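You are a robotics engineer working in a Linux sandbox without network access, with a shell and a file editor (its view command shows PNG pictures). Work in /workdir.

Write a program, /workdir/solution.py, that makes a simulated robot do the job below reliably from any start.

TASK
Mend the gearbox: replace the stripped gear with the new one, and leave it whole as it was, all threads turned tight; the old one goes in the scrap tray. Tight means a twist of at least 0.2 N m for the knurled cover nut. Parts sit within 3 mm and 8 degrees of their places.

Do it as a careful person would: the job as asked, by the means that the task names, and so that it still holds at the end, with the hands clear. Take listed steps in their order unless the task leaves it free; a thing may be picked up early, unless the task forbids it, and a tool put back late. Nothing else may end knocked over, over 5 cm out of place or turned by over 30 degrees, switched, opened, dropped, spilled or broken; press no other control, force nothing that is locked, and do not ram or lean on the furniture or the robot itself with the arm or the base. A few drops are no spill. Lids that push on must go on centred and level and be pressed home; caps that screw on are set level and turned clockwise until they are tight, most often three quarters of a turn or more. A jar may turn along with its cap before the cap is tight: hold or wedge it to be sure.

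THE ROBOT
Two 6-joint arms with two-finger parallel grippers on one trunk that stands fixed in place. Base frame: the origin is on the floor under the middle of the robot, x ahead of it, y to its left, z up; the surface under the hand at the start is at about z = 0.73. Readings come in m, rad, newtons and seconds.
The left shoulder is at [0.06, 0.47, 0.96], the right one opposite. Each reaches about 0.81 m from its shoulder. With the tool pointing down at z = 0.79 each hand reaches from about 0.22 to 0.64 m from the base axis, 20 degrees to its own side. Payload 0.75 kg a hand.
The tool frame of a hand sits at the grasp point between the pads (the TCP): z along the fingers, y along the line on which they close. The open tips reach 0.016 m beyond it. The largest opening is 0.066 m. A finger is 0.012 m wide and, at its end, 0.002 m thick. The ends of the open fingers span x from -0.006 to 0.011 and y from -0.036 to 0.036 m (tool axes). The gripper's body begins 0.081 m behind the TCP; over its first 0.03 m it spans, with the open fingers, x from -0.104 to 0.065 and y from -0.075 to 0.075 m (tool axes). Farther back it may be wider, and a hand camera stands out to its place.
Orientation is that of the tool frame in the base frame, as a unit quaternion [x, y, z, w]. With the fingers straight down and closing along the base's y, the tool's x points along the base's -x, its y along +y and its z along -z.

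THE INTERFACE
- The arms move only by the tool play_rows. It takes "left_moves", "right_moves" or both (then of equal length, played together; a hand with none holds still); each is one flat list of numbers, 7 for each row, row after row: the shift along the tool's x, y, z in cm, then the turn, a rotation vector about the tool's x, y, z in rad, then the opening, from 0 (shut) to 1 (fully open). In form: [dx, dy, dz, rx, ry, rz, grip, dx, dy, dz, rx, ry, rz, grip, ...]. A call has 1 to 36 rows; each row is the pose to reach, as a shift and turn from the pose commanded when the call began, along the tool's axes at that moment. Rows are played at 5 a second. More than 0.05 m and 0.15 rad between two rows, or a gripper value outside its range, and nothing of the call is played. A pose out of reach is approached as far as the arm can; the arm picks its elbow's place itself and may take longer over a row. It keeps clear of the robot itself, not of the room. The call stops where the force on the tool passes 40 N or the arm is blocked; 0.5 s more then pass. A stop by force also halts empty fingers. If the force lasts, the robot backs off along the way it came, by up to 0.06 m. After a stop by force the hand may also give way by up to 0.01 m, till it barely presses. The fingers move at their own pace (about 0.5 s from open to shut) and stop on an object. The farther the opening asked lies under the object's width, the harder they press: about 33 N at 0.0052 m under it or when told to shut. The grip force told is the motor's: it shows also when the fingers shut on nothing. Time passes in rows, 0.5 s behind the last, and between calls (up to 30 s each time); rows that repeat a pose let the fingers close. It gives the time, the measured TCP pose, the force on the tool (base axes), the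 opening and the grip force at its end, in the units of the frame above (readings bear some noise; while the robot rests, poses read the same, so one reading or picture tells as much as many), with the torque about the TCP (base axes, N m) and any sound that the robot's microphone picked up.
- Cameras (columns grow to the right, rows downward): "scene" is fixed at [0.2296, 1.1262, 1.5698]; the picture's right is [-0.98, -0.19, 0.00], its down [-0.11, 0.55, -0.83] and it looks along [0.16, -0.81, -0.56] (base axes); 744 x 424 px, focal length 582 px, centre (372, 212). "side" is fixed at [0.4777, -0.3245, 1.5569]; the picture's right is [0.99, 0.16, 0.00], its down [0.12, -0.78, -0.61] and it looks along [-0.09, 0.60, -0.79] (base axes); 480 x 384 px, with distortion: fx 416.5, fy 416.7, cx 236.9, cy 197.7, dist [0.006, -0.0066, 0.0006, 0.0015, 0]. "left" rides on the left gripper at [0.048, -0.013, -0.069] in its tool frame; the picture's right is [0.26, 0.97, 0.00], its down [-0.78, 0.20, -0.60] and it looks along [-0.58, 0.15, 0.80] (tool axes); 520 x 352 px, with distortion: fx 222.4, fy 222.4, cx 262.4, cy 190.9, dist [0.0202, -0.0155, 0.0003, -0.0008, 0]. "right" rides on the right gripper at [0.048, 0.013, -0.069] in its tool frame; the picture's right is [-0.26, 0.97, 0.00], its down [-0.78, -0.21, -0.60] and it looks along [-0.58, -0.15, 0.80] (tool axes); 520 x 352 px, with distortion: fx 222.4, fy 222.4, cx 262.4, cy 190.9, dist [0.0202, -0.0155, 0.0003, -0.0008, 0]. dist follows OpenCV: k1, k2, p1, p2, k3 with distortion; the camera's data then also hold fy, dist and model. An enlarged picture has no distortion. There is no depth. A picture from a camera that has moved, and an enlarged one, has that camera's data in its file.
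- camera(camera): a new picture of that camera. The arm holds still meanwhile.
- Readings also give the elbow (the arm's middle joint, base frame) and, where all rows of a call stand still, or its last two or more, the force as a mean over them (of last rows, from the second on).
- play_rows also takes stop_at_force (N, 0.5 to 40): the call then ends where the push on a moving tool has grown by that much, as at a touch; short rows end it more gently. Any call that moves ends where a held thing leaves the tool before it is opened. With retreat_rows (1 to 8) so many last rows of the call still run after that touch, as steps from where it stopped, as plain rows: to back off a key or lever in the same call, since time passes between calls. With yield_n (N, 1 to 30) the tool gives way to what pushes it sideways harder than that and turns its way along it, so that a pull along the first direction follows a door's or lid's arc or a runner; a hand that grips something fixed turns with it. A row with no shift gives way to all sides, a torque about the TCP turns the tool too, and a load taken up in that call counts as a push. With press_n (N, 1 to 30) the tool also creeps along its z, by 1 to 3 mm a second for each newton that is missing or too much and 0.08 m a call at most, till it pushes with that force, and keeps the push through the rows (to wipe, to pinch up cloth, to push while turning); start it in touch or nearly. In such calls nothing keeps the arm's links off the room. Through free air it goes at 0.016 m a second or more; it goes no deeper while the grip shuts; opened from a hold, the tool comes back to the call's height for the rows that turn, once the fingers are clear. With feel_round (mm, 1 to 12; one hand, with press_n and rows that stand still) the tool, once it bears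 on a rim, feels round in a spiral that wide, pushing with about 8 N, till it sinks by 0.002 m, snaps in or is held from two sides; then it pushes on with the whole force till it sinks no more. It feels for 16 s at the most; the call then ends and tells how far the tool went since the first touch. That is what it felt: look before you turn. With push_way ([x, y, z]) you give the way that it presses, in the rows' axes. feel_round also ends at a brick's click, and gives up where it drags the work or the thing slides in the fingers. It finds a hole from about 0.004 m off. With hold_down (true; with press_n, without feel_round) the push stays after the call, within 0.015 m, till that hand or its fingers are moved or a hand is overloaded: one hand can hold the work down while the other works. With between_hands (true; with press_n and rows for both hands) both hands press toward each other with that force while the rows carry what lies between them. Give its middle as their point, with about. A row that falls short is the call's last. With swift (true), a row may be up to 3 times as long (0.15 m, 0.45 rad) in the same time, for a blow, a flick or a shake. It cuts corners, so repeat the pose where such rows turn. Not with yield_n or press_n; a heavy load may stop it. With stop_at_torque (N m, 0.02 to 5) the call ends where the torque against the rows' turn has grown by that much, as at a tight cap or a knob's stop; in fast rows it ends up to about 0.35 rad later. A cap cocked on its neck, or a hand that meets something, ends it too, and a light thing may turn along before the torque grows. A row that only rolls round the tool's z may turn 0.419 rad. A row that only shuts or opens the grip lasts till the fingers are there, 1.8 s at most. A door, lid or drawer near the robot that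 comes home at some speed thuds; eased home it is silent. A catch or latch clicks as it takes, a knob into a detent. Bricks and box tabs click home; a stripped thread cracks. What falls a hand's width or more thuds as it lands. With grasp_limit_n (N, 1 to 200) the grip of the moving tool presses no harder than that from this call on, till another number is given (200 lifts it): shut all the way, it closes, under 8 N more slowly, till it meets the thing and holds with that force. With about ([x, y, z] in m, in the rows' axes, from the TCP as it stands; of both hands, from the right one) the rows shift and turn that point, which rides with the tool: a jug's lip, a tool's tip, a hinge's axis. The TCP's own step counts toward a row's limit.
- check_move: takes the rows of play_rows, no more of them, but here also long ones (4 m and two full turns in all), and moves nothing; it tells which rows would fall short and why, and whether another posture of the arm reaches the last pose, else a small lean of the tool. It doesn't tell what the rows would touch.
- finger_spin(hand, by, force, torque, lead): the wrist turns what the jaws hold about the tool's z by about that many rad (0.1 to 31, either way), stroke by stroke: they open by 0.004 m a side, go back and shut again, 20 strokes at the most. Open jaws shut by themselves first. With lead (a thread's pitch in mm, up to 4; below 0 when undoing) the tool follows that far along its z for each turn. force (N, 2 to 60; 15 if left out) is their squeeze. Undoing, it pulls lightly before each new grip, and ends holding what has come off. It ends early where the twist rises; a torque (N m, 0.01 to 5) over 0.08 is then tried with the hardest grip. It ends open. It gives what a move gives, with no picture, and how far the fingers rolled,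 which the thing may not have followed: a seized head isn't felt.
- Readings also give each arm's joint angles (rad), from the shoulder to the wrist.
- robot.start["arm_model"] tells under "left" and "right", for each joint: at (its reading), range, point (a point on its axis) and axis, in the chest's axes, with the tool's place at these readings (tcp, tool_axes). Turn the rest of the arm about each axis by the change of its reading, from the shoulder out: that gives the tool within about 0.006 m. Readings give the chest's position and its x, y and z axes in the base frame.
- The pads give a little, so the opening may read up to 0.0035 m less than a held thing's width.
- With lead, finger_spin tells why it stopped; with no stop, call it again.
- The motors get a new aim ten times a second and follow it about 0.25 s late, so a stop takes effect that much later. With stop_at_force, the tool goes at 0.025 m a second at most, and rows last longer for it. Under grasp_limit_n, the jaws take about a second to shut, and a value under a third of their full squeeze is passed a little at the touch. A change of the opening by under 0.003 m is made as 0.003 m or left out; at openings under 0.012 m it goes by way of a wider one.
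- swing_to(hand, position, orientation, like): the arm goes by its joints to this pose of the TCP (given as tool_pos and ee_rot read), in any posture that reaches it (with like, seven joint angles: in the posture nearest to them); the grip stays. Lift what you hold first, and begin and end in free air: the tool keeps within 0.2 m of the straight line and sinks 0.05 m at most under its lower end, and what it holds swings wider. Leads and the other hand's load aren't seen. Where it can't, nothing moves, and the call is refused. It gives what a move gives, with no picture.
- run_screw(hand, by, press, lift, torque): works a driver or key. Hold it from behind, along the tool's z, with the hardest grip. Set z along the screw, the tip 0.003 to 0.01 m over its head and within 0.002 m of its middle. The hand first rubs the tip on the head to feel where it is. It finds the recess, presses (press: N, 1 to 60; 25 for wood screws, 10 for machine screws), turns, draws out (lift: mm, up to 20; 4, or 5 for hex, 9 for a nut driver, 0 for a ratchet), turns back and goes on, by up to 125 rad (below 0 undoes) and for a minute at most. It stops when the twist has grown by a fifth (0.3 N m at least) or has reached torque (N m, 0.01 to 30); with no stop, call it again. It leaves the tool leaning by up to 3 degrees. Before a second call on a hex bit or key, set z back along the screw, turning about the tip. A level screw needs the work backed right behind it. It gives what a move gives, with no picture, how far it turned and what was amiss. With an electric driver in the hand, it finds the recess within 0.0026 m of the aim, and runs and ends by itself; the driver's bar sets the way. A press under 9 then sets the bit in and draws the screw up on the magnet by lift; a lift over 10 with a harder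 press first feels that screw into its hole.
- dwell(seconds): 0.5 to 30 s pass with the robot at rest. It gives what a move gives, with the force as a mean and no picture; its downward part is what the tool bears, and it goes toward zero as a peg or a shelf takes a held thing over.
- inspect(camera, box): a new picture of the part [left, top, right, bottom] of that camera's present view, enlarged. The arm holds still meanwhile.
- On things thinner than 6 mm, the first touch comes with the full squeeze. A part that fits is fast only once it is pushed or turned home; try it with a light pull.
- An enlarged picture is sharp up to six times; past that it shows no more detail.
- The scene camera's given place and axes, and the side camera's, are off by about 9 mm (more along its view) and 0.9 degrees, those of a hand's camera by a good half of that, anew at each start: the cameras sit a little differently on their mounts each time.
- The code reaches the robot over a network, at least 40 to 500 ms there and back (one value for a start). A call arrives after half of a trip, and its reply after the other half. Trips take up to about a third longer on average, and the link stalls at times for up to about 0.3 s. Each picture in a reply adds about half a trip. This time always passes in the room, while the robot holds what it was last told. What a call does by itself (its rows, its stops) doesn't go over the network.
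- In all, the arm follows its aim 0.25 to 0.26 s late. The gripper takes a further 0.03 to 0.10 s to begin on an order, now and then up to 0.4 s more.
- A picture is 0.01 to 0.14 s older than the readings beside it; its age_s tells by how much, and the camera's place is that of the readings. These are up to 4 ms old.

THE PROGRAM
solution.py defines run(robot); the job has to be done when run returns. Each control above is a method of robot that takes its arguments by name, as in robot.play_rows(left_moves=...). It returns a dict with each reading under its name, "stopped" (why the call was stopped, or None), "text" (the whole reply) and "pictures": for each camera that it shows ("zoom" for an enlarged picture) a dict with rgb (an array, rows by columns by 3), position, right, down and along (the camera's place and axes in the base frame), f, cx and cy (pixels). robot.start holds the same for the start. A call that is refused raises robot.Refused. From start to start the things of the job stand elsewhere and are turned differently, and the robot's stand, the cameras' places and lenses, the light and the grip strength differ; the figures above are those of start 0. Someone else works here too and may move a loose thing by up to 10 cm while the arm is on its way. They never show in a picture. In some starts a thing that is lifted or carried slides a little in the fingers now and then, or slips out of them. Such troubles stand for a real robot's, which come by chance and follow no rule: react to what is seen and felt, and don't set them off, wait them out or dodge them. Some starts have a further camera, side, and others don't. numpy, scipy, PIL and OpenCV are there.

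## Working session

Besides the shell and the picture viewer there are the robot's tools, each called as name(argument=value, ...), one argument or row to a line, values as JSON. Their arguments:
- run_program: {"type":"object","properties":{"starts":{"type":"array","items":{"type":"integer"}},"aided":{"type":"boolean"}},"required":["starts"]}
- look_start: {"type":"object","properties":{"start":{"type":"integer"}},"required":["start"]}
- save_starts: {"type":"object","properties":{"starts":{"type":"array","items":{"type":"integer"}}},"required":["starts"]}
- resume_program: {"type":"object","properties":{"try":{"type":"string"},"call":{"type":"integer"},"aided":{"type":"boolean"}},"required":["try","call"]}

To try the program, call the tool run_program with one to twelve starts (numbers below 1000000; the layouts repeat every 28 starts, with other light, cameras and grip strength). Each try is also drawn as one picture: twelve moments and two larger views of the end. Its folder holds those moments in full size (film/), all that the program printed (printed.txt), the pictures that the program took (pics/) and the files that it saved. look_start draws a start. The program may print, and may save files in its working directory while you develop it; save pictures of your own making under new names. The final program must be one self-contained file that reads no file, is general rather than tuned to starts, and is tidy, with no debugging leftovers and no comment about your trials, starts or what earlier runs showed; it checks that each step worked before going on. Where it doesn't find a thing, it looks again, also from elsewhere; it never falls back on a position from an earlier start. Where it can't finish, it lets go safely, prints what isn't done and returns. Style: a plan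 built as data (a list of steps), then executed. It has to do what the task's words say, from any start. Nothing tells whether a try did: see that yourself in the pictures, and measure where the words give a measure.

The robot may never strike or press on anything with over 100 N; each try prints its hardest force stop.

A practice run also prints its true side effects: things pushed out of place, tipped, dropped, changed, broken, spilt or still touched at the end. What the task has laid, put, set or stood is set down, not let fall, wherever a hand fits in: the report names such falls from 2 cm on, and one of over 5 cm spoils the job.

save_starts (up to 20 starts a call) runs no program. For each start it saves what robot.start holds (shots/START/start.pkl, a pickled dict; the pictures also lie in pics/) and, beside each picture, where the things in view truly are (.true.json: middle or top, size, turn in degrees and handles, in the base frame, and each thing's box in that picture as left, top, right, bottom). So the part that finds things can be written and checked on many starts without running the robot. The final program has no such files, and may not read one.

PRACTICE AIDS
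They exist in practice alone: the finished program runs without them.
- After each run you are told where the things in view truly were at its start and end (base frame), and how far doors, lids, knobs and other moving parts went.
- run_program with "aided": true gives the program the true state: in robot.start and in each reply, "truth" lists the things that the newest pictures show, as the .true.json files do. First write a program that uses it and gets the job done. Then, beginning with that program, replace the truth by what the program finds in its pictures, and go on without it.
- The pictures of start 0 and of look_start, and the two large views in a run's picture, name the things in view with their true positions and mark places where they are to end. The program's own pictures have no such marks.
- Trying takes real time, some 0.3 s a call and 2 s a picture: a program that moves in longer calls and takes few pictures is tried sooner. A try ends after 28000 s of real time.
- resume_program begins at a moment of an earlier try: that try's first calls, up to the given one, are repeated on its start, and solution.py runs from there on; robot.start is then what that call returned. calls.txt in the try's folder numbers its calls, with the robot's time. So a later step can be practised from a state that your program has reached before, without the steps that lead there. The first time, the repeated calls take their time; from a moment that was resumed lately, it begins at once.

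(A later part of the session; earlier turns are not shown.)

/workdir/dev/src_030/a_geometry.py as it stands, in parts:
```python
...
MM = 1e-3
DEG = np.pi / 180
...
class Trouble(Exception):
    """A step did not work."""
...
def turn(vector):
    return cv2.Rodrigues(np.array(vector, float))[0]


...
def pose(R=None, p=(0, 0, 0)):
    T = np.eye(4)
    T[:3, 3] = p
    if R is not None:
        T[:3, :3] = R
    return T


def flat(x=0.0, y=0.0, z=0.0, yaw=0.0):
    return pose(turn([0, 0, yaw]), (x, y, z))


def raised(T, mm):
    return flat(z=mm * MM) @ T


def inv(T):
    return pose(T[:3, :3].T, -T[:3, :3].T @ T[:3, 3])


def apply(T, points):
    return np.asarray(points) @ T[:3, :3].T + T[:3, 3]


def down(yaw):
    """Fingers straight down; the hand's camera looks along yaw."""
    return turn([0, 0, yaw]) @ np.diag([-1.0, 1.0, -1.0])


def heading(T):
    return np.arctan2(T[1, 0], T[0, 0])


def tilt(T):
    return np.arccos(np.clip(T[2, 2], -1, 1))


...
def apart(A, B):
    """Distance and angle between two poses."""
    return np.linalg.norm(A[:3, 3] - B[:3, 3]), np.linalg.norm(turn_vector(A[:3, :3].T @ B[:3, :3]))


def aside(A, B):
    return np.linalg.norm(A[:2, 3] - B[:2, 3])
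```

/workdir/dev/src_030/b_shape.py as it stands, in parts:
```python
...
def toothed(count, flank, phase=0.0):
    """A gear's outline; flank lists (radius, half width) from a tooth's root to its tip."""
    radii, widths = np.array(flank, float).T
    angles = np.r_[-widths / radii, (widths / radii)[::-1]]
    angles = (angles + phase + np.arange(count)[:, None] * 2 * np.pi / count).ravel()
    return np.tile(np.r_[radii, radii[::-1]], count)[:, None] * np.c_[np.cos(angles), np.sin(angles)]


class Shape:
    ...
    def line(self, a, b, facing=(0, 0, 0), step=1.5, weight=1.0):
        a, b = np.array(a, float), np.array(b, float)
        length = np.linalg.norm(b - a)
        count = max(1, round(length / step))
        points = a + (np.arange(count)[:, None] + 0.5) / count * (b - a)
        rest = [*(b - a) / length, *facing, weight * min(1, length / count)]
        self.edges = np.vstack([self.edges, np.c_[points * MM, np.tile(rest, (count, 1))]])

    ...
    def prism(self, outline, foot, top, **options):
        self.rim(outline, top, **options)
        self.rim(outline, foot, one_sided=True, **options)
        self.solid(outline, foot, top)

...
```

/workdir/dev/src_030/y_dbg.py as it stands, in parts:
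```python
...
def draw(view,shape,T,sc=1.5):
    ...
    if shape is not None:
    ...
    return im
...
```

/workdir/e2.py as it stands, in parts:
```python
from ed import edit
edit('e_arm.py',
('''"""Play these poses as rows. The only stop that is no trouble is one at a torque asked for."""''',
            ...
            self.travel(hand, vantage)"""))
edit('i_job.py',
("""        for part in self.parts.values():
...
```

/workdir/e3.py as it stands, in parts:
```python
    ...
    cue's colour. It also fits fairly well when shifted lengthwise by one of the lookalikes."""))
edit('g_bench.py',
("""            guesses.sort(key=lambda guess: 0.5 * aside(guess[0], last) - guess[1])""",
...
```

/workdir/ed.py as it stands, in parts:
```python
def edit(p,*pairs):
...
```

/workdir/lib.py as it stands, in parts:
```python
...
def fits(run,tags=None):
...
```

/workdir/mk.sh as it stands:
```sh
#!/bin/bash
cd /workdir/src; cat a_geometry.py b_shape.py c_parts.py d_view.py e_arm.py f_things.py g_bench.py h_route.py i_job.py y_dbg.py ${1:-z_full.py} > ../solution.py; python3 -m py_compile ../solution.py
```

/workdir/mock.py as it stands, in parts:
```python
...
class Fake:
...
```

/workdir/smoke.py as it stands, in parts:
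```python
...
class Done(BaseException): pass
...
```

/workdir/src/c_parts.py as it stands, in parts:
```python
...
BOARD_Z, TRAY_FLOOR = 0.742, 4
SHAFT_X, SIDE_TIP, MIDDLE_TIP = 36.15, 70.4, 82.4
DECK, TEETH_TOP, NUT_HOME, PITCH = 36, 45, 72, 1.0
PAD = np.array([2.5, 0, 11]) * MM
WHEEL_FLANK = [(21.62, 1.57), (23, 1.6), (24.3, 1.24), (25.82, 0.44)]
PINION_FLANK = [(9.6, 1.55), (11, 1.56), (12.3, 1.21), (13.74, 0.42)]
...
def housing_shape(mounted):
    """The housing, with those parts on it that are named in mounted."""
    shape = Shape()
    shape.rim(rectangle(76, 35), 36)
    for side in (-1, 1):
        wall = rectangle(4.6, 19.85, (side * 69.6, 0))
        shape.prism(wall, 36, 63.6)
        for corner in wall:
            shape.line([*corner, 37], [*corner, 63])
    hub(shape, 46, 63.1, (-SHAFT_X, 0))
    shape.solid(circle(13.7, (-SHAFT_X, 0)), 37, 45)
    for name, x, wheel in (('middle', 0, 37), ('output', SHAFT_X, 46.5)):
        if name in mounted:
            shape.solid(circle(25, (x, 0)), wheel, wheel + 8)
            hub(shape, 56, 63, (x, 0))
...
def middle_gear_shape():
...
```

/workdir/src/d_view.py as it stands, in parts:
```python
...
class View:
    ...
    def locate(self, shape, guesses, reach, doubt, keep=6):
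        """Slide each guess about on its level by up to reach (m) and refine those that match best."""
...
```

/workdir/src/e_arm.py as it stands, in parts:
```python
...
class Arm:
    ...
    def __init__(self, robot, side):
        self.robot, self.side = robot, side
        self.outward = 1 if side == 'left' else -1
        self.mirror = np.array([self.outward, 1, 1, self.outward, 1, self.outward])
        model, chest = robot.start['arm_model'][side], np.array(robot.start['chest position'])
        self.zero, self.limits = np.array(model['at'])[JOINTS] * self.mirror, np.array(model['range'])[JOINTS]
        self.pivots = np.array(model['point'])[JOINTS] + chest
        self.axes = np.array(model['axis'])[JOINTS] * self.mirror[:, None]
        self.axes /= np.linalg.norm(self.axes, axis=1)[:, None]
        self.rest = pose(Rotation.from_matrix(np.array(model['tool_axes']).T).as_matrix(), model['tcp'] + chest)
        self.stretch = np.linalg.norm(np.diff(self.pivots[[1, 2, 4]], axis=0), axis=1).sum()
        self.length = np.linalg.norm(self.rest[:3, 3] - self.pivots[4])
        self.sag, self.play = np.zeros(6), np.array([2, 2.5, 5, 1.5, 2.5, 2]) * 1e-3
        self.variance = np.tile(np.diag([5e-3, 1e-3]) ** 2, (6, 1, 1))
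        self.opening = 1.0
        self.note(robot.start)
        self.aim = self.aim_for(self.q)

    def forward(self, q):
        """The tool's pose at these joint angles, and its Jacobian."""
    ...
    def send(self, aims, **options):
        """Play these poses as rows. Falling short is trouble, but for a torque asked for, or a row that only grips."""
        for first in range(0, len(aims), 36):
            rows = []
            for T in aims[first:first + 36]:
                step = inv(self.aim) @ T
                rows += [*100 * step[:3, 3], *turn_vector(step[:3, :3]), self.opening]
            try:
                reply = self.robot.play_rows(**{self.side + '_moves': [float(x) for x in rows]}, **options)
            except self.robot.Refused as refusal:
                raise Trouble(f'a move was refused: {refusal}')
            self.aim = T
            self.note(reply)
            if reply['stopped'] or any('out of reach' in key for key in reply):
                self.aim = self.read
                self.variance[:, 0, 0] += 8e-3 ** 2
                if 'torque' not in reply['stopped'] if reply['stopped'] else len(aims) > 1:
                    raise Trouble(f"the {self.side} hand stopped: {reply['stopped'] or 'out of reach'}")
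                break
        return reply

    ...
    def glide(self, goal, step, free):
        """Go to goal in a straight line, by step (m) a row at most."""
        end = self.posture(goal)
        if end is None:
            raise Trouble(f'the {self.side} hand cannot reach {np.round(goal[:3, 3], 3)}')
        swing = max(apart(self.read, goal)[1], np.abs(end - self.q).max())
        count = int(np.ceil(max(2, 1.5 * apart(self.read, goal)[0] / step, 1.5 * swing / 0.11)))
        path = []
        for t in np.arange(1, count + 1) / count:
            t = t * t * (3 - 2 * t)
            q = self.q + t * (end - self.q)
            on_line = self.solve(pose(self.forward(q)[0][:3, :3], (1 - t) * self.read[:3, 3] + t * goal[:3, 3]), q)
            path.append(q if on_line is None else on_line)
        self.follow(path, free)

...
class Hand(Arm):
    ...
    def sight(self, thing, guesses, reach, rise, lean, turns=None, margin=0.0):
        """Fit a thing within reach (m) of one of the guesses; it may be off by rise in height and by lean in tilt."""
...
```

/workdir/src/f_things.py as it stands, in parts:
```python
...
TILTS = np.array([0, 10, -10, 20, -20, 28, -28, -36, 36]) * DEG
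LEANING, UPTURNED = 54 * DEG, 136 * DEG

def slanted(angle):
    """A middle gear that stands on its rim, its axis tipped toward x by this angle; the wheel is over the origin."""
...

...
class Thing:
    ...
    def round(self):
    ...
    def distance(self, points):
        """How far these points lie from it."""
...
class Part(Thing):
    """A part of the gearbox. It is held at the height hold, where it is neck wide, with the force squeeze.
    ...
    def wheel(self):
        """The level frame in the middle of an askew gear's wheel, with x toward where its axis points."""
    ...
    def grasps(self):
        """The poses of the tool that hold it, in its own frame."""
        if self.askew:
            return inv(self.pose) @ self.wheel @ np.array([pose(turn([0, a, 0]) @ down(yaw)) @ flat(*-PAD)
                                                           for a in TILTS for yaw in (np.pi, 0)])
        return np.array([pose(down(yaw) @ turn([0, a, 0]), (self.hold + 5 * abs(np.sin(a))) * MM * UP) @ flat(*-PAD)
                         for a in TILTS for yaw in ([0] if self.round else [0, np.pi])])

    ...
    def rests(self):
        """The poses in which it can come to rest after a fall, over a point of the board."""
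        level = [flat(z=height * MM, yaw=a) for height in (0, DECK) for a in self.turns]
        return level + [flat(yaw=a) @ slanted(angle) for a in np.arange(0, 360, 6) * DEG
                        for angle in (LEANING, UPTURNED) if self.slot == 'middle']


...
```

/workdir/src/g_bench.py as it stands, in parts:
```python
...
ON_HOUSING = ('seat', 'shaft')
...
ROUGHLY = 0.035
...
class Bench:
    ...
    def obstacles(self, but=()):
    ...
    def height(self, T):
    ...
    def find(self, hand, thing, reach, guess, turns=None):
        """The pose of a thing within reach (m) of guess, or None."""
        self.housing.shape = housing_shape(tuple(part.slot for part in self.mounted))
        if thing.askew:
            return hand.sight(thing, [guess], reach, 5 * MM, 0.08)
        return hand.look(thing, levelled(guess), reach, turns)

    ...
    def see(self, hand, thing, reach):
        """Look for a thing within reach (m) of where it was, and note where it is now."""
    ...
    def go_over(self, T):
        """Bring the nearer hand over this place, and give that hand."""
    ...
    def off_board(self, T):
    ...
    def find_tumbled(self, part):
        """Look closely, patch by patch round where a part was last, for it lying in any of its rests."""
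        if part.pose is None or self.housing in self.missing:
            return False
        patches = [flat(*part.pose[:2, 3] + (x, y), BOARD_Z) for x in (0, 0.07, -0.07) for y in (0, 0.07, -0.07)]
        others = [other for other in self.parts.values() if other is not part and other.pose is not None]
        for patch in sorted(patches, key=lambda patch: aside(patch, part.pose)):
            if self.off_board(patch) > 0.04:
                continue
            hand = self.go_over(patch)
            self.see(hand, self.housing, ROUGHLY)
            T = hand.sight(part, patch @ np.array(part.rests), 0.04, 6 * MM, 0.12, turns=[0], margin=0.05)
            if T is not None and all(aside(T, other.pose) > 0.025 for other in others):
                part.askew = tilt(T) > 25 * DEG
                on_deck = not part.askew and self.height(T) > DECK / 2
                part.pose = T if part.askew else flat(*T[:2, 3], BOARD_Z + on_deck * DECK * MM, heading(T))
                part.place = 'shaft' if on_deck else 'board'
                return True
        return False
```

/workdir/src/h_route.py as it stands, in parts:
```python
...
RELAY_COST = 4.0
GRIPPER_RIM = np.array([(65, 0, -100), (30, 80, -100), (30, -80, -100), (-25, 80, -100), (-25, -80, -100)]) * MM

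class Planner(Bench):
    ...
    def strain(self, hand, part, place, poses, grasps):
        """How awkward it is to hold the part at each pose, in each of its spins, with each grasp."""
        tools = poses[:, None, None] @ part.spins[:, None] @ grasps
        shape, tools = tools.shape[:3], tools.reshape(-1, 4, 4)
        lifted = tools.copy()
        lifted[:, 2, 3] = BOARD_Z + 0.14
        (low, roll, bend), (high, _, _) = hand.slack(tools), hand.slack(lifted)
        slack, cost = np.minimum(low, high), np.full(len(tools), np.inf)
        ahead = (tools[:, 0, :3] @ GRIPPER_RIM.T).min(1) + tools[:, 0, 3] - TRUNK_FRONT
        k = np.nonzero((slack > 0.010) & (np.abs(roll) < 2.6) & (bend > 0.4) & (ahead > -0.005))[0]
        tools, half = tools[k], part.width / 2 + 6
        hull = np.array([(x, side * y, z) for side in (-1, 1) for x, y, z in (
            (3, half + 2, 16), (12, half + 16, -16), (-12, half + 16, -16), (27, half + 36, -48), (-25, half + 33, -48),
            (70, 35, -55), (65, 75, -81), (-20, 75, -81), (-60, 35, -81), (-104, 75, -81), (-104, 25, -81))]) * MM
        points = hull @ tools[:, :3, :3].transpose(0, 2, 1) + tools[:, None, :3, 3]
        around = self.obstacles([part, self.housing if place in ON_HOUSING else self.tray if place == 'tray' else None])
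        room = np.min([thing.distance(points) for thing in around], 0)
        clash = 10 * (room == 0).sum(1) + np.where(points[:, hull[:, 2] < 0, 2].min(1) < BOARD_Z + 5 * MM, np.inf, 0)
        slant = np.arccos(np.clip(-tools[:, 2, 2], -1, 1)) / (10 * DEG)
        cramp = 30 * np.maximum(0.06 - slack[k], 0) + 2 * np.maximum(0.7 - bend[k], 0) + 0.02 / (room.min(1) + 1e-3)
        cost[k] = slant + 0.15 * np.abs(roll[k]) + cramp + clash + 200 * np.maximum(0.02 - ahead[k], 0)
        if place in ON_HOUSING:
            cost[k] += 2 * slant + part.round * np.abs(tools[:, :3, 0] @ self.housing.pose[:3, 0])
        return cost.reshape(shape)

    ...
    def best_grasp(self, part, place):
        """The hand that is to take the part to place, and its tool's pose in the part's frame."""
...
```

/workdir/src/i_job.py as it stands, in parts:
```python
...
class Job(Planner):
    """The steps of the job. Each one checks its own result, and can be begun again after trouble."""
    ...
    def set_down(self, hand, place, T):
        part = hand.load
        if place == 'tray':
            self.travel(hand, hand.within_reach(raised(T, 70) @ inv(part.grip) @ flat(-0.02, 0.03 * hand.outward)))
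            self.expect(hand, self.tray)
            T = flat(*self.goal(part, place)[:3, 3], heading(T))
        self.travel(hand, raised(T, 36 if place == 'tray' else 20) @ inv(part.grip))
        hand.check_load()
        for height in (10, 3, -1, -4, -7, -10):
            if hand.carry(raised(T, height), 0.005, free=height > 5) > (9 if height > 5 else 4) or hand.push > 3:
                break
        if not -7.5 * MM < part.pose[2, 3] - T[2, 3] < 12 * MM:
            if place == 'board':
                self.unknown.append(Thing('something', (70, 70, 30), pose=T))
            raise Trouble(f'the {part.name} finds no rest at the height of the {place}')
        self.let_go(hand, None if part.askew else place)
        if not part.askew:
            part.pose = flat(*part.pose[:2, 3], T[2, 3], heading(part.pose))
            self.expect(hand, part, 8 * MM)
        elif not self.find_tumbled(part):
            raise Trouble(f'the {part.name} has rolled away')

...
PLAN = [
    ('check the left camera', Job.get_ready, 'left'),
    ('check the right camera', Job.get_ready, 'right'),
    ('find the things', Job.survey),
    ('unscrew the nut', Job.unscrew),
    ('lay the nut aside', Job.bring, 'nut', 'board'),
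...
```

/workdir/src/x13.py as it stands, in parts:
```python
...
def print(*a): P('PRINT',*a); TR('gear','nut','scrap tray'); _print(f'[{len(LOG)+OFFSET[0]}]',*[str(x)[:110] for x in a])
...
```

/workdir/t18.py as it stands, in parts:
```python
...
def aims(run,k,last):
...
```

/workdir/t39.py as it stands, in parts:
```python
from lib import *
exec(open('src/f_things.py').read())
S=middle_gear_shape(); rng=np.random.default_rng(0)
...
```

View /workdir/v/a.png

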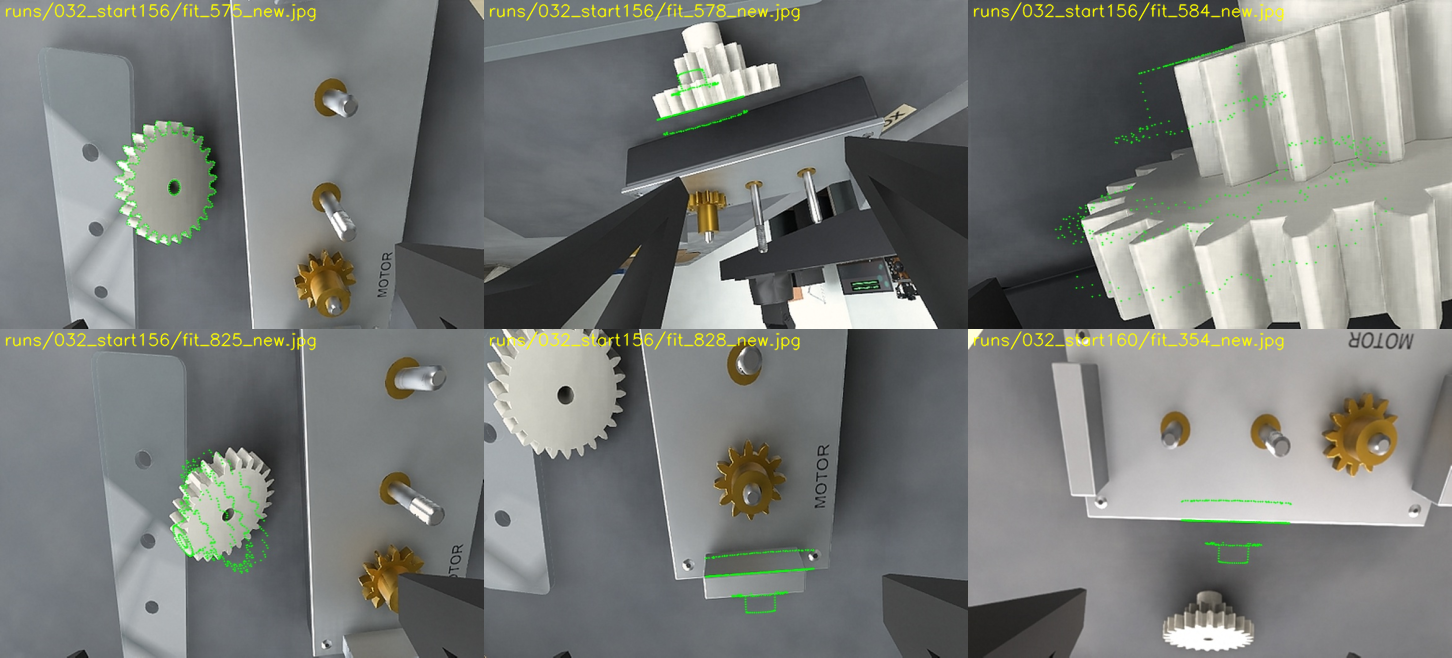

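```bash
cd /workdir && python3 - <<'E'
from ed import edit
edit('c_parts.py',("DECK, TEETH_TOP, NUT_HOME, PITCH = 36, 45, 72, 1.0","DECK, TEETH_TOP, WALL_TOP, NUT_HOME, PITCH = 36, 45, 63.6, 72, 1.0"),
 ("shape.prism(wall, 36, 63.6)","shape.prism(wall, DECK, WALL_TOP)"))
edit('e_arm.py',
("""        swing = max(apart(self.read, goal)[1], np.abs(end - self.q).max())
""","""        stages = [self.forward(q)[0] for q in np.linspace(self.q, end, 6)]
        swing = max(*(5 * apart(A, B)[1] for A, B in zip(stages, stages[1:])), *np.abs(end - self.q))
"""),
("""        if end is None:
            raise Trouble(f'the {self.side} hand cannot reach {np.round(goal""","""        if end is None:
            self.barred.append(goal)
            raise Trouble(f'the {self.side} hand cannot reach {np.round(goal"""),
("""                self.variance[:, 0, 0] += 8e-3 ** 2
""","""                self.variance[:, 0, 0] += 8e-3 ** 2
                self.barred += [] if reply['stopped'] else aims[-1:]
"""),
("self.opening = 1.0\n","self.opening, self.barred = 1.0, []\n"))
edit('f_things.py',
("LEANING, UPTURNED = 54 * DEG","LEANING, UPTURNED = 56 * DEG"),
("""        \"\"\"The poses of the tool that hold it, in its own frame.\"\"\"
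        if self.askew:
            return inv(self.pose) @ self.wheel @ np.array([pose(turn([0, a, 0]) @ down(yaw)) @ flat(*-PAD)
                                                           for a in TILTS for yaw in (np.pi, 0)])
""","""        \"\"\"The poses of the tool that hold it, in its own frame; if askew, with the camera facing the wheel.\"\"\"
        if self.askew:
            facing = down(np.pi * (self.pose[2, 2] > 0))
            return inv(self.pose) @ self.wheel @ np.array([pose(turn([0, a, 0]) @ facing) @ flat(*-PAD) for a in TILTS])
"""),
("for height in (0, DECK) for","for height in (0, DECK, WALL_TOP) for"))
edit('g_bench.py',
("return hand.sight(thing, [guess], reach, 5 * MM, 0.08)","return hand.sight(thing, [guess], min(reach, 0.015), 5 * MM, 0.08)"),
(("        patches = [flat(*part.pose",None),"""        patches = [flat(*part.pose[:2, 3] + (x, y), BOARD_Z) for x in (0, 0.07, -0.07) for y in (0, 0.07, -0.07)]
        others = [other for other in self.parts.values() if other is not part and other.pose is not None]
        for patch in sorted(patches, key=lambda patch: aside(patch, part.pose)):
            if self.off_board(patch) > 0.04:
                continue
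            hand = self.go_over(patch)
            self.see(hand, self.housing, ROUGHLY)
            T = hand.sight(part, patch @ part.rests, 0.04, 6 * MM, 0.12, turns=[0], margin=0.2)
            if T is None or any(aside(T, other.pose) < 0.025 for other in others):
                continue
            ray, askew = (inv(T) @ hand.eye)[:3, 3], tilt(T) > 20 * DEG
            perched = not askew and self.height(T) > DECK / 2
            if abs(ray[2]) > 0.3 * np.linalg.norm(ray) and (perched or self.housing.distance(T[:3, 3]) > 0):
                part.askew, part.place = askew, 'shaft' if perched else 'board'
                part.pose = T if askew or perched else flat(*T[:2, 3], BOARD_Z, heading(T))
                return True
        return False

"""))
edit('f_things.py',("""        return level + [flat(yaw=a) @ slanted(angle) for a in np.arange(0, 360, 6) * DEG
                        for angle in (LEANING, UPTURNED) if self.slot == 'middle']""","""        return np.array(level + [flat(yaw=a) @ slanted(angle) for a in np.arange(0, 360, 6) * DEG
                                 for angle in (LEANING, UPTURNED) if self.slot == 'middle'])"""))
edit('h_route.py',
("GRIPPER_RIM = np.array([(65, 0, -100), (30, 80, -100), (30, -80, -100), (-25, 80, -100), (-25, -80, -100)]) * MM",
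 "GRIPPER_RIM = np.array([(65, 0, -100), (0, 0, -370), *((x, y, -100) for x in (30, -25) for y in (80, -80))]) * MM"),
("""        if place in ON_HOUSING:
            cost[k] +=""","""        for T in hand.barred:
            alike = (tools[:, :3, :3] * T[:3, :3]).sum((1, 2)) > 2.9
            cost[k] += 5 * alike * (np.linalg.norm(tools[:, :2, 3] - T[:2, 3], axis=1) < 0.04)
        if place in ON_HOUSING:
            cost[k] +="""))
edit('i_job.py',
("for height in (10, 3, -1, -4, -7, -10):","for height in (10, 3, -1, -4) + (-7, -10) * (not part.askew):"))
E
grep -n "rise\b" src/g_bench.py | head; timeout 280 python3 t41.py 0 3 13 5 | cut -c1-120; python3 mock.py $(seq 0 27) > /tmp/new2.txt 2>&1; diff <(sed 's/ [0-9]*s / /' /tmp/new.txt | cut -d' ' -f1,5-) <(sed 's/ [0-9]*s / /' /tmp/new2.txt| cut -d' ' -f1,5-)
```

```text
0
   56: l>(0.36,0.08) t56 0s
   136: l>(0.48,0.15) t136 0s l/28>/52(0.35,0.44) t56 0s
   136: l/10>/10(0.35,0.41) t136 0s l/28>/52(0.35,0.44) t56 0s
   56: l>(0.36,0.08) t56 0s
   136: l>(0.35,0.43) t136 0s l/36>/44(0.35,0.44) t56 0s
   136: l/10>/10(0.35,0.41) t136 0s l/28>/52(0.35,0.44) t56 0s
3
   56: l>(0.35,0.15) t56 0s
   136: r/36>/44(0.44,-0.08) t56 0s
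   136: NOGRASP
   56: l/20>/20(0.34,0.14) t56 0s
   136: l/10>/10(0.38,0.22) t136 0s l/36>/44(0.49,-0.08) t56 0s
   136: NOGRASP
13
   56: l/28>/28(0.34,0.28) t56 0s
   136: NOGRASP
   136: NOGRASP
   56: r/28>/28(0.37,-0.04) t56 0s
   136: l/20>/20(0.34,0.31) t136 0s l/36>/44(0.34,0.34) t56 0s
   136: NOGRASP
5
   56: NOGRASP
   56: l/36>/36(0.33,-0.15) t56 0s
   136: NOGRASP
```

```bash
cd /workdir && cat > t43.py <<'E'
import sys
argv=sys.argv[1:]; sys.argv=sys.argv[:1]
exec(open('/workdir/mock.py').read())
rng=np.random.default_rng(1); tot={}
def both(self):
    return inv(self.pose) @ self.wheel @ np.array([pose(turn([0, a, 0]) @ down(y)) @ flat(*-PAD) for a in TILTS for y in (np.pi,0)])
G0=Part.grasps
for n in map(int,argv):
    F=Fake(n); OUT=[]; job=Job(F)
    for h in job.hands: h.sag*=0; h.play*=0; h.aim=h.read
    for k,(what,step,*a) in enumerate(PLAN):
        if what=='fit the new gear': break
        step(job,*a)
    part=job.parts['new gear']; H=job.housing.pose; res=[]; P0=part.pose
    for k in range(8):
        way=(P0[:3,3]-H[:3,3]); way/=np.linalg.norm(way); way=turn([0,0,rng.normal(0,.4)])@way
        pts=H[:3,3]+np.linspace(0,.2,100)[:,None]*way; d=job.housing.distance(pts); at=pts[np.argmax(d>rng.uniform(.035,.06))]
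        if min(t.distance(at) for t in job.obstacles([part]))<.027: continue
        part.pose=flat(*at,rng.uniform(-3.14,3.14))@slanted(UPTURNED); part.askew=True; part.place='board'; r=[]
        for mode in (0,1):
            Part.grasps=property(lambda s:both(s) if s.askew else G0.fget(s)) if mode else G0
            take=[job.strain(h,part,'board',part.pose[None],part.grasps).min() for h in job.hands]
            try: job.best_grasp(part,'seat'); ok=1
            except Trouble: ok=0
            r.append('ok' if ok else 'notake' if min(take)==np.inf else 'noway')
        Part.grasps=G0
        tot[tuple(r)]=tot.get(tuple(r),0)+1
print(tot)
E
timeout 500 python3 t43.py $(seq 0 27)
```

```text
{('ok', 'ok'): 186, ('notake', 'ok'): 19, ('notake', 'notake'): 1}
```

```bash
cd /workdir && cat lib.py; cat t40.py | head -40
```

```text
import pickle,time,sys,os,glob
src=''.join(open('/workdir/src/'+f).read() for f in ('a_geometry.py','b_shape.py','c_parts.py','d_view.py','e_arm.py','y_dbg.py'))
exec(src)
from mont import montage
def load(run): return pickle.load(open(f'/workdir/runs/{run}/log.pkl','rb'))
def fits(run,tags=None):
    d=load(run); out=[]
    for i,(n,kw,o,x) in enumerate(d['log']):
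        for f in x.get('fits',[]):
            if tags is None or f['tag'] in tags.split(','):
                p=dict(list(o['pictures'].values())[0]); p['rgb']=cv2.imdecode(p['rgb'],1)
                v=View(p,f['eye']); v.blocked=cv2.imdecode(f['blocked'],0)
                out.append(dict(f,view=v,n=i+1+d['offset'],truth={t['name']:t for t in o.get('truth') or []}))
    return out
def joint(make,par,F,Ts,its=4):
    """fit dimensions, poses free"""
    par=dict(par); names=list(par)
    for it in range(its):
        S=make(**par); A=[];b=[]; qs=[]
        Ss=[make(**{**par,k:par[k]+0.02}) for k in names]
        for i,f in enumerate(F):
            v=f['view']; Ts[i],q=v.refine(S,Ts[i],(.005,.003,.02,.1)); qs.append(q)
            pts,pix,nrm,g,w=v.shown(S,Ts[i]); off,cl=v.seek(pix,nrm,4 if it<2 else 2)
            eye=apply(inv(Ts[i]),v.eye[:3,3]); all0=apply(Ts[i],S.samples(eye)[:,:3])
            from scipy.spatial import cKDTree
            k=cKDTree(all0).query(pts)[1]
            D=[]
            for S2 in Ss:
                a2=apply(Ts[i],S2.samples(eye)[:,:3])
                d=(a2[k]-pts) if len(a2)==len(all0) else a2[cKDTree(a2).query(pts)[1]]*0
                D.append((d*g).sum(1)/0.02)
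            D=np.array(D).T; J=np.c_[g,np.cross(pts-pts.mean(0),g)]
            ww=np.sqrt(w*cl/(1+(off/(2 if it<2 else 1))**2))[:,None]
            J,D,o=J*ww,D*ww,off*ww[:,0]
            Q=np.linalg.qr(J)[0]; A.append(D-Q@(Q.T@D)); b.append(o-Q@(Q.T@o))
        A=np.vstack(A); b=np.concatenate(b); Hs=A.T@A+np.eye(len(names))*1
        x=np.linalg.solve(Hs,A.T@b)
        for k,d in zip(names,x): par[k]+=d
        print(np.round(qs,2),{k:round(float(v),2) for k,v in par.items()},np.round(np.sqrt(np.diag(np.linalg.inv(Hs))),2))
    return par
from lib import *
S=middle_gear_shape(); ims=[]
for run,ns in (('028_start112',(252,)),('028_start114',(295,)),('028_start118',(293,)),('028_start119',(291,295,299))):
    for f in fits(run,'near new gear'):
        if f['n'] not in ns: continue
        c=np.array(f['truth']['new gear']['centre']); az={'2':24,'4':-6,'8':17,'9':156}[run[-1]]*DEG
        v=f['view']; G=[pose(None,c)@flat(yaw=az)@pose(turn([0,136*DEG,0]))@flat(z=-.013,yaw=p*DEG) for p in range(0,30,3)]
        T,q=v.locate(S,G,.01,(.025,.003,.3,.3),keep=12); print(f['n'],round(q,2),np.round((apply(T,(0,0,.013))-c)*1e3))
        ims.append(draw(v,S,T,1))
cv2.imwrite('v/a.png',np.vstack([np.hstack(ims[i:i+3]) for i in range(0,len(ims),3)]))
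```

```bash
cd /workdir && cat > t44.py <<'E'
from lib import *
import copy
S=middle_gear_shape(); S2=copy.deepcopy(S)
for outline,a,b in ((toothed(24,WHEEL_FLANK),0,8),(toothed(12,PINION_FLANK,7.5*DEG),8,18)):
    for k,p in enumerate(outline):
        if k%8 in (3,4): S2.line([*p,a+.5],[*p,b-.5],weight=.5)
rng=np.random.default_rng(0); ims=[]
for s in (155,156,157,158,162):
    prev=None
    for f in fits(f'032_start{s}','new gear'):
        t=f['truth'].get('new gear')
        if not t or t['tilt']<30: continue
        T=f['T']; good=np.linalg.norm(apply(T,(0,0,.013))-t['centre'])<.012 and abs(tilt(T)/DEG-t['tilt'])<6 and f['q']>.6
        if good: prev=T
        elif prev is not None and np.linalg.norm(apply(prev,(0,0,.013))-t['centre'])<.012: T=prev
        else: continue
        ray=(inv(T)@f['eye'])[:3,3]; c=abs(ray[2])/np.linalg.norm(ray)
        if c>.45 or np.linalg.norm(ray)>.2: continue
        out=[]
        for M in (S,S2):
            R=[]
            for k in range(3):
                r=np.random.default_rng(k); G=pose(None,r.normal(0,.004,3))@T@pose(turn(r.normal(0,.04,3)))
                U,q=f['view'].locate(M,[G@flat(yaw=a*DEG) for a in range(-15,15,3)],.015,(.015,.005,.08,.1),keep=6)
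                R.append(f'{np.linalg.norm(apply(U,(0,0,.013))-t["centre"])*1e3:.0f}/{q:.2f}')
            out.append(' '.join(R))
        print(s,f['n'],f'cos {c:.2f}',good,' | '.join(out)); ims.append(draw(f['view'],S2,U,.9))
ims=ims[:9]; ims+=[ims[0]*0]*(-len(ims)%3)
cv2.imwrite('v/a.png',np.vstack([np.hstack(ims[i:i+3]) for i in range(0,len(ims),3)]))
E
timeout 550 python3 t44.py
```

```text
155 414 cos 0.02 False 11/0.67 5/0.66 3/0.53 | 5/0.69 5/0.65 3/0.47
155 418 cos 0.23 False 4/0.42 3/0.51 2/0.30 | 4/0.40 3/0.36 3/0.32
155 424 cos 0.34 True 3/0.67 3/0.67 3/0.24 | 3/0.68 3/0.68 5/0.22
155 429 cos 0.34 True 1/0.72 1/0.72 1/0.27 | 1/0.71 1/0.71 1/0.30
156 341 cos 0.41 True 2/0.79 2/0.78 2/0.79 | 2/0.77 2/0.77 2/0.77
156 345 cos 0.31 True 3/0.78 3/0.78 5/0.26 | 3/0.77 3/0.77 2/0.30
156 359 cos 0.20 True 3/0.76 3/0.76 4/0.24 | 3/0.75 3/0.75 4/0.26
156 363 cos 0.20 True 2/0.78 2/0.77 3/0.25 | 2/0.77 2/0.77 3/0.25
156 578 cos 0.02 False 12/0.68 28/0.74 24/0.53 | 11/0.54 21/0.61 23/0.45
156 584 cos 0.23 False 11/0.21 14/0.59 10/0.66 | 11/0.23 15/0.57 12/0.51
156 663 cos 0.01 False 12/0.64 30/0.70 24/0.53 | 12/0.66 13/0.56 24/0.45
156 667 cos 0.19 False 24/0.13 8/0.15 24/0.12 | 18/0.13 7/0.14 25/0.15
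156 745 cos 0.01 False 11/0.74 13/0.61 13/0.34 | 12/0.76 2/0.51 10/0.45
156 749 cos 0.18 False 12/0.30 10/0.21 14/0.19 | 11/0.34 11/0.26 16/0.18
158 305 cos 0.29 True 3/0.77 3/0.77 3/0.77 | 3/0.74 3/0.74 3/0.74
158 309 cos 0.12 True 2/0.71 2/0.71 5/0.18 | 2/0.70 2/0.71 4/0.22
158 315 cos 0.00 True 9/0.48 10/0.34 24/0.62 | 2/0.60 2/0.60 16/0.27
158 319 cos 0.00 True 2/0.66 2/0.61 15/0.27 | 2/0.59 2/0.62 6/0.27
162 779 cos 0.39 True 3/0.84 3/0.84 5/0.23 | 3/0.82 3/0.81 4/0.33
162 786 cos 0.33 True 3/0.82 3/0.82 4/0.22 | 3/0.79 3/0.79 3/0.23
162 790 cos 0.33 True 6/0.78 6/0.79 9/0.25 | 6/0.78 6/0.78 10/0.22
162 802 cos 0.40 True 6/0.76 6/0.76 6/0.76 | 6/0.74 6/0.74 6/0.74
162 806 cos 0.28 True 4/0.77 4/0.77 9/0.20 | 4/0.76 4/0.77 7/0.22
162 814 cos 0.22 True 4/0.75 4/0.74 7/0.20 | 4/0.74 4/0.74 8/0.21
162 819 cos 0.22 True 3/0.74 3/0.74 6/0.25 | 3/0.72 3/0.72 8/0.21
```

```bash
cd /workdir && python3 - <<'E'
from ed import edit
edit('f_things.py',
(("        \"\"\"The poses of the tool that hold it","        return np.array([pose(down(yaw) @"),
"""        \"\"\"The poses of the tool that hold it, in its own frame. Slanted at an askew gear, the camera faces its wheel.\"\"\"
        if self.askew:
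            facing = np.pi * (self.pose[2, 2] > 0)
            ways = [(a, facing + np.pi) for a in TILTS[:3]] + [(a, facing) for a in TILTS]
            tools = [pose(turn([0, a, 0]) @ down(yaw)) @ flat(*-PAD) for a, yaw in ways]
            return inv(self.pose) @ self.wheel @ np.array(tools)
"""))
edit('g_bench.py',
("return hand.sight(thing, [guess], min(reach, 0.015), 5 * MM, 0.08)","return hand.sight(thing, [raised(guess, rise) for rise in (0, -4, 4)], min(reach, 0.015), 5 * MM, 0.08)"))
edit('h_route.py',("< BOARD_Z + 5 * MM, np.inf, 0)","< BOARD_Z + 0.012, np.inf, 0)"))
E
timeout 280 python3 t41.py 0 3 13 5 | cut -c1-120; timeout 250 python3 t43.py $(seq 0 27); python3 mock.py $(seq 0 27) > /tmp/new2.txt 2>&1; diff <(sed 's/ [0-9]*s / /' /tmp/new.txt | cut -d' ' -f1,5-) <(sed 's/ [0-9]*s / /' /tmp/new2.txt| cut -d' ' -f1,5-)
```

```text
0
   56: l>(0.36,0.08) t56 0s
   136: l>(0.48,0.15) t136 0s l/36>/44(0.48,0.13) t56 0s
   136: l>(0.46,0.13) t136 0s l/36>/44(0.46,0.13) t56 0s
   56: l>(0.36,0.08) t56 0s
   136: l>(0.35,0.43) t136 0s l/36>/44(0.35,0.44) t56 0s
   136: l/10>/10(0.33,-0.09) t136 0s r/36>/44(0.33,-0.09) t56 0s
3
   56: l>(0.35,0.15) t56 0s
   136: r/36>/44(0.44,-0.08) t56 0s
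   136: NOGRASP
   56: l/20>/20(0.34,0.14) t56 0s
   136: l/10>/10(0.38,0.22) t136 0s l/36>/44(0.49,-0.08) t56 0s
   136: l>(0.37,0.23) t136 0s l/36>/44(0.49,-0.08) t56 0s
13
   56: l/28>/28(0.34,0.28) t56 0s
   136: NOGRASP
   136: NOGRASP
   56: r/28>/28(0.37,-0.04) t56 0s
   136: l/10>/10(0.34,0.31) t136 0s l/36>/44(0.34,0.34) t56 0s
   136: NOGRASP
5
   56: NOGRASP
   56: l/36>/36(0.33,-0.15) t56 0s
   136: NOGRASP
{('ok', 'ok'): 203, ('notake', 'ok'): 2, ('notake', 'notake'): 1}
```

```bash
cd /workdir && ./mk.sh x13.py && python3 smoke.py
```

```text
smoke ok
```

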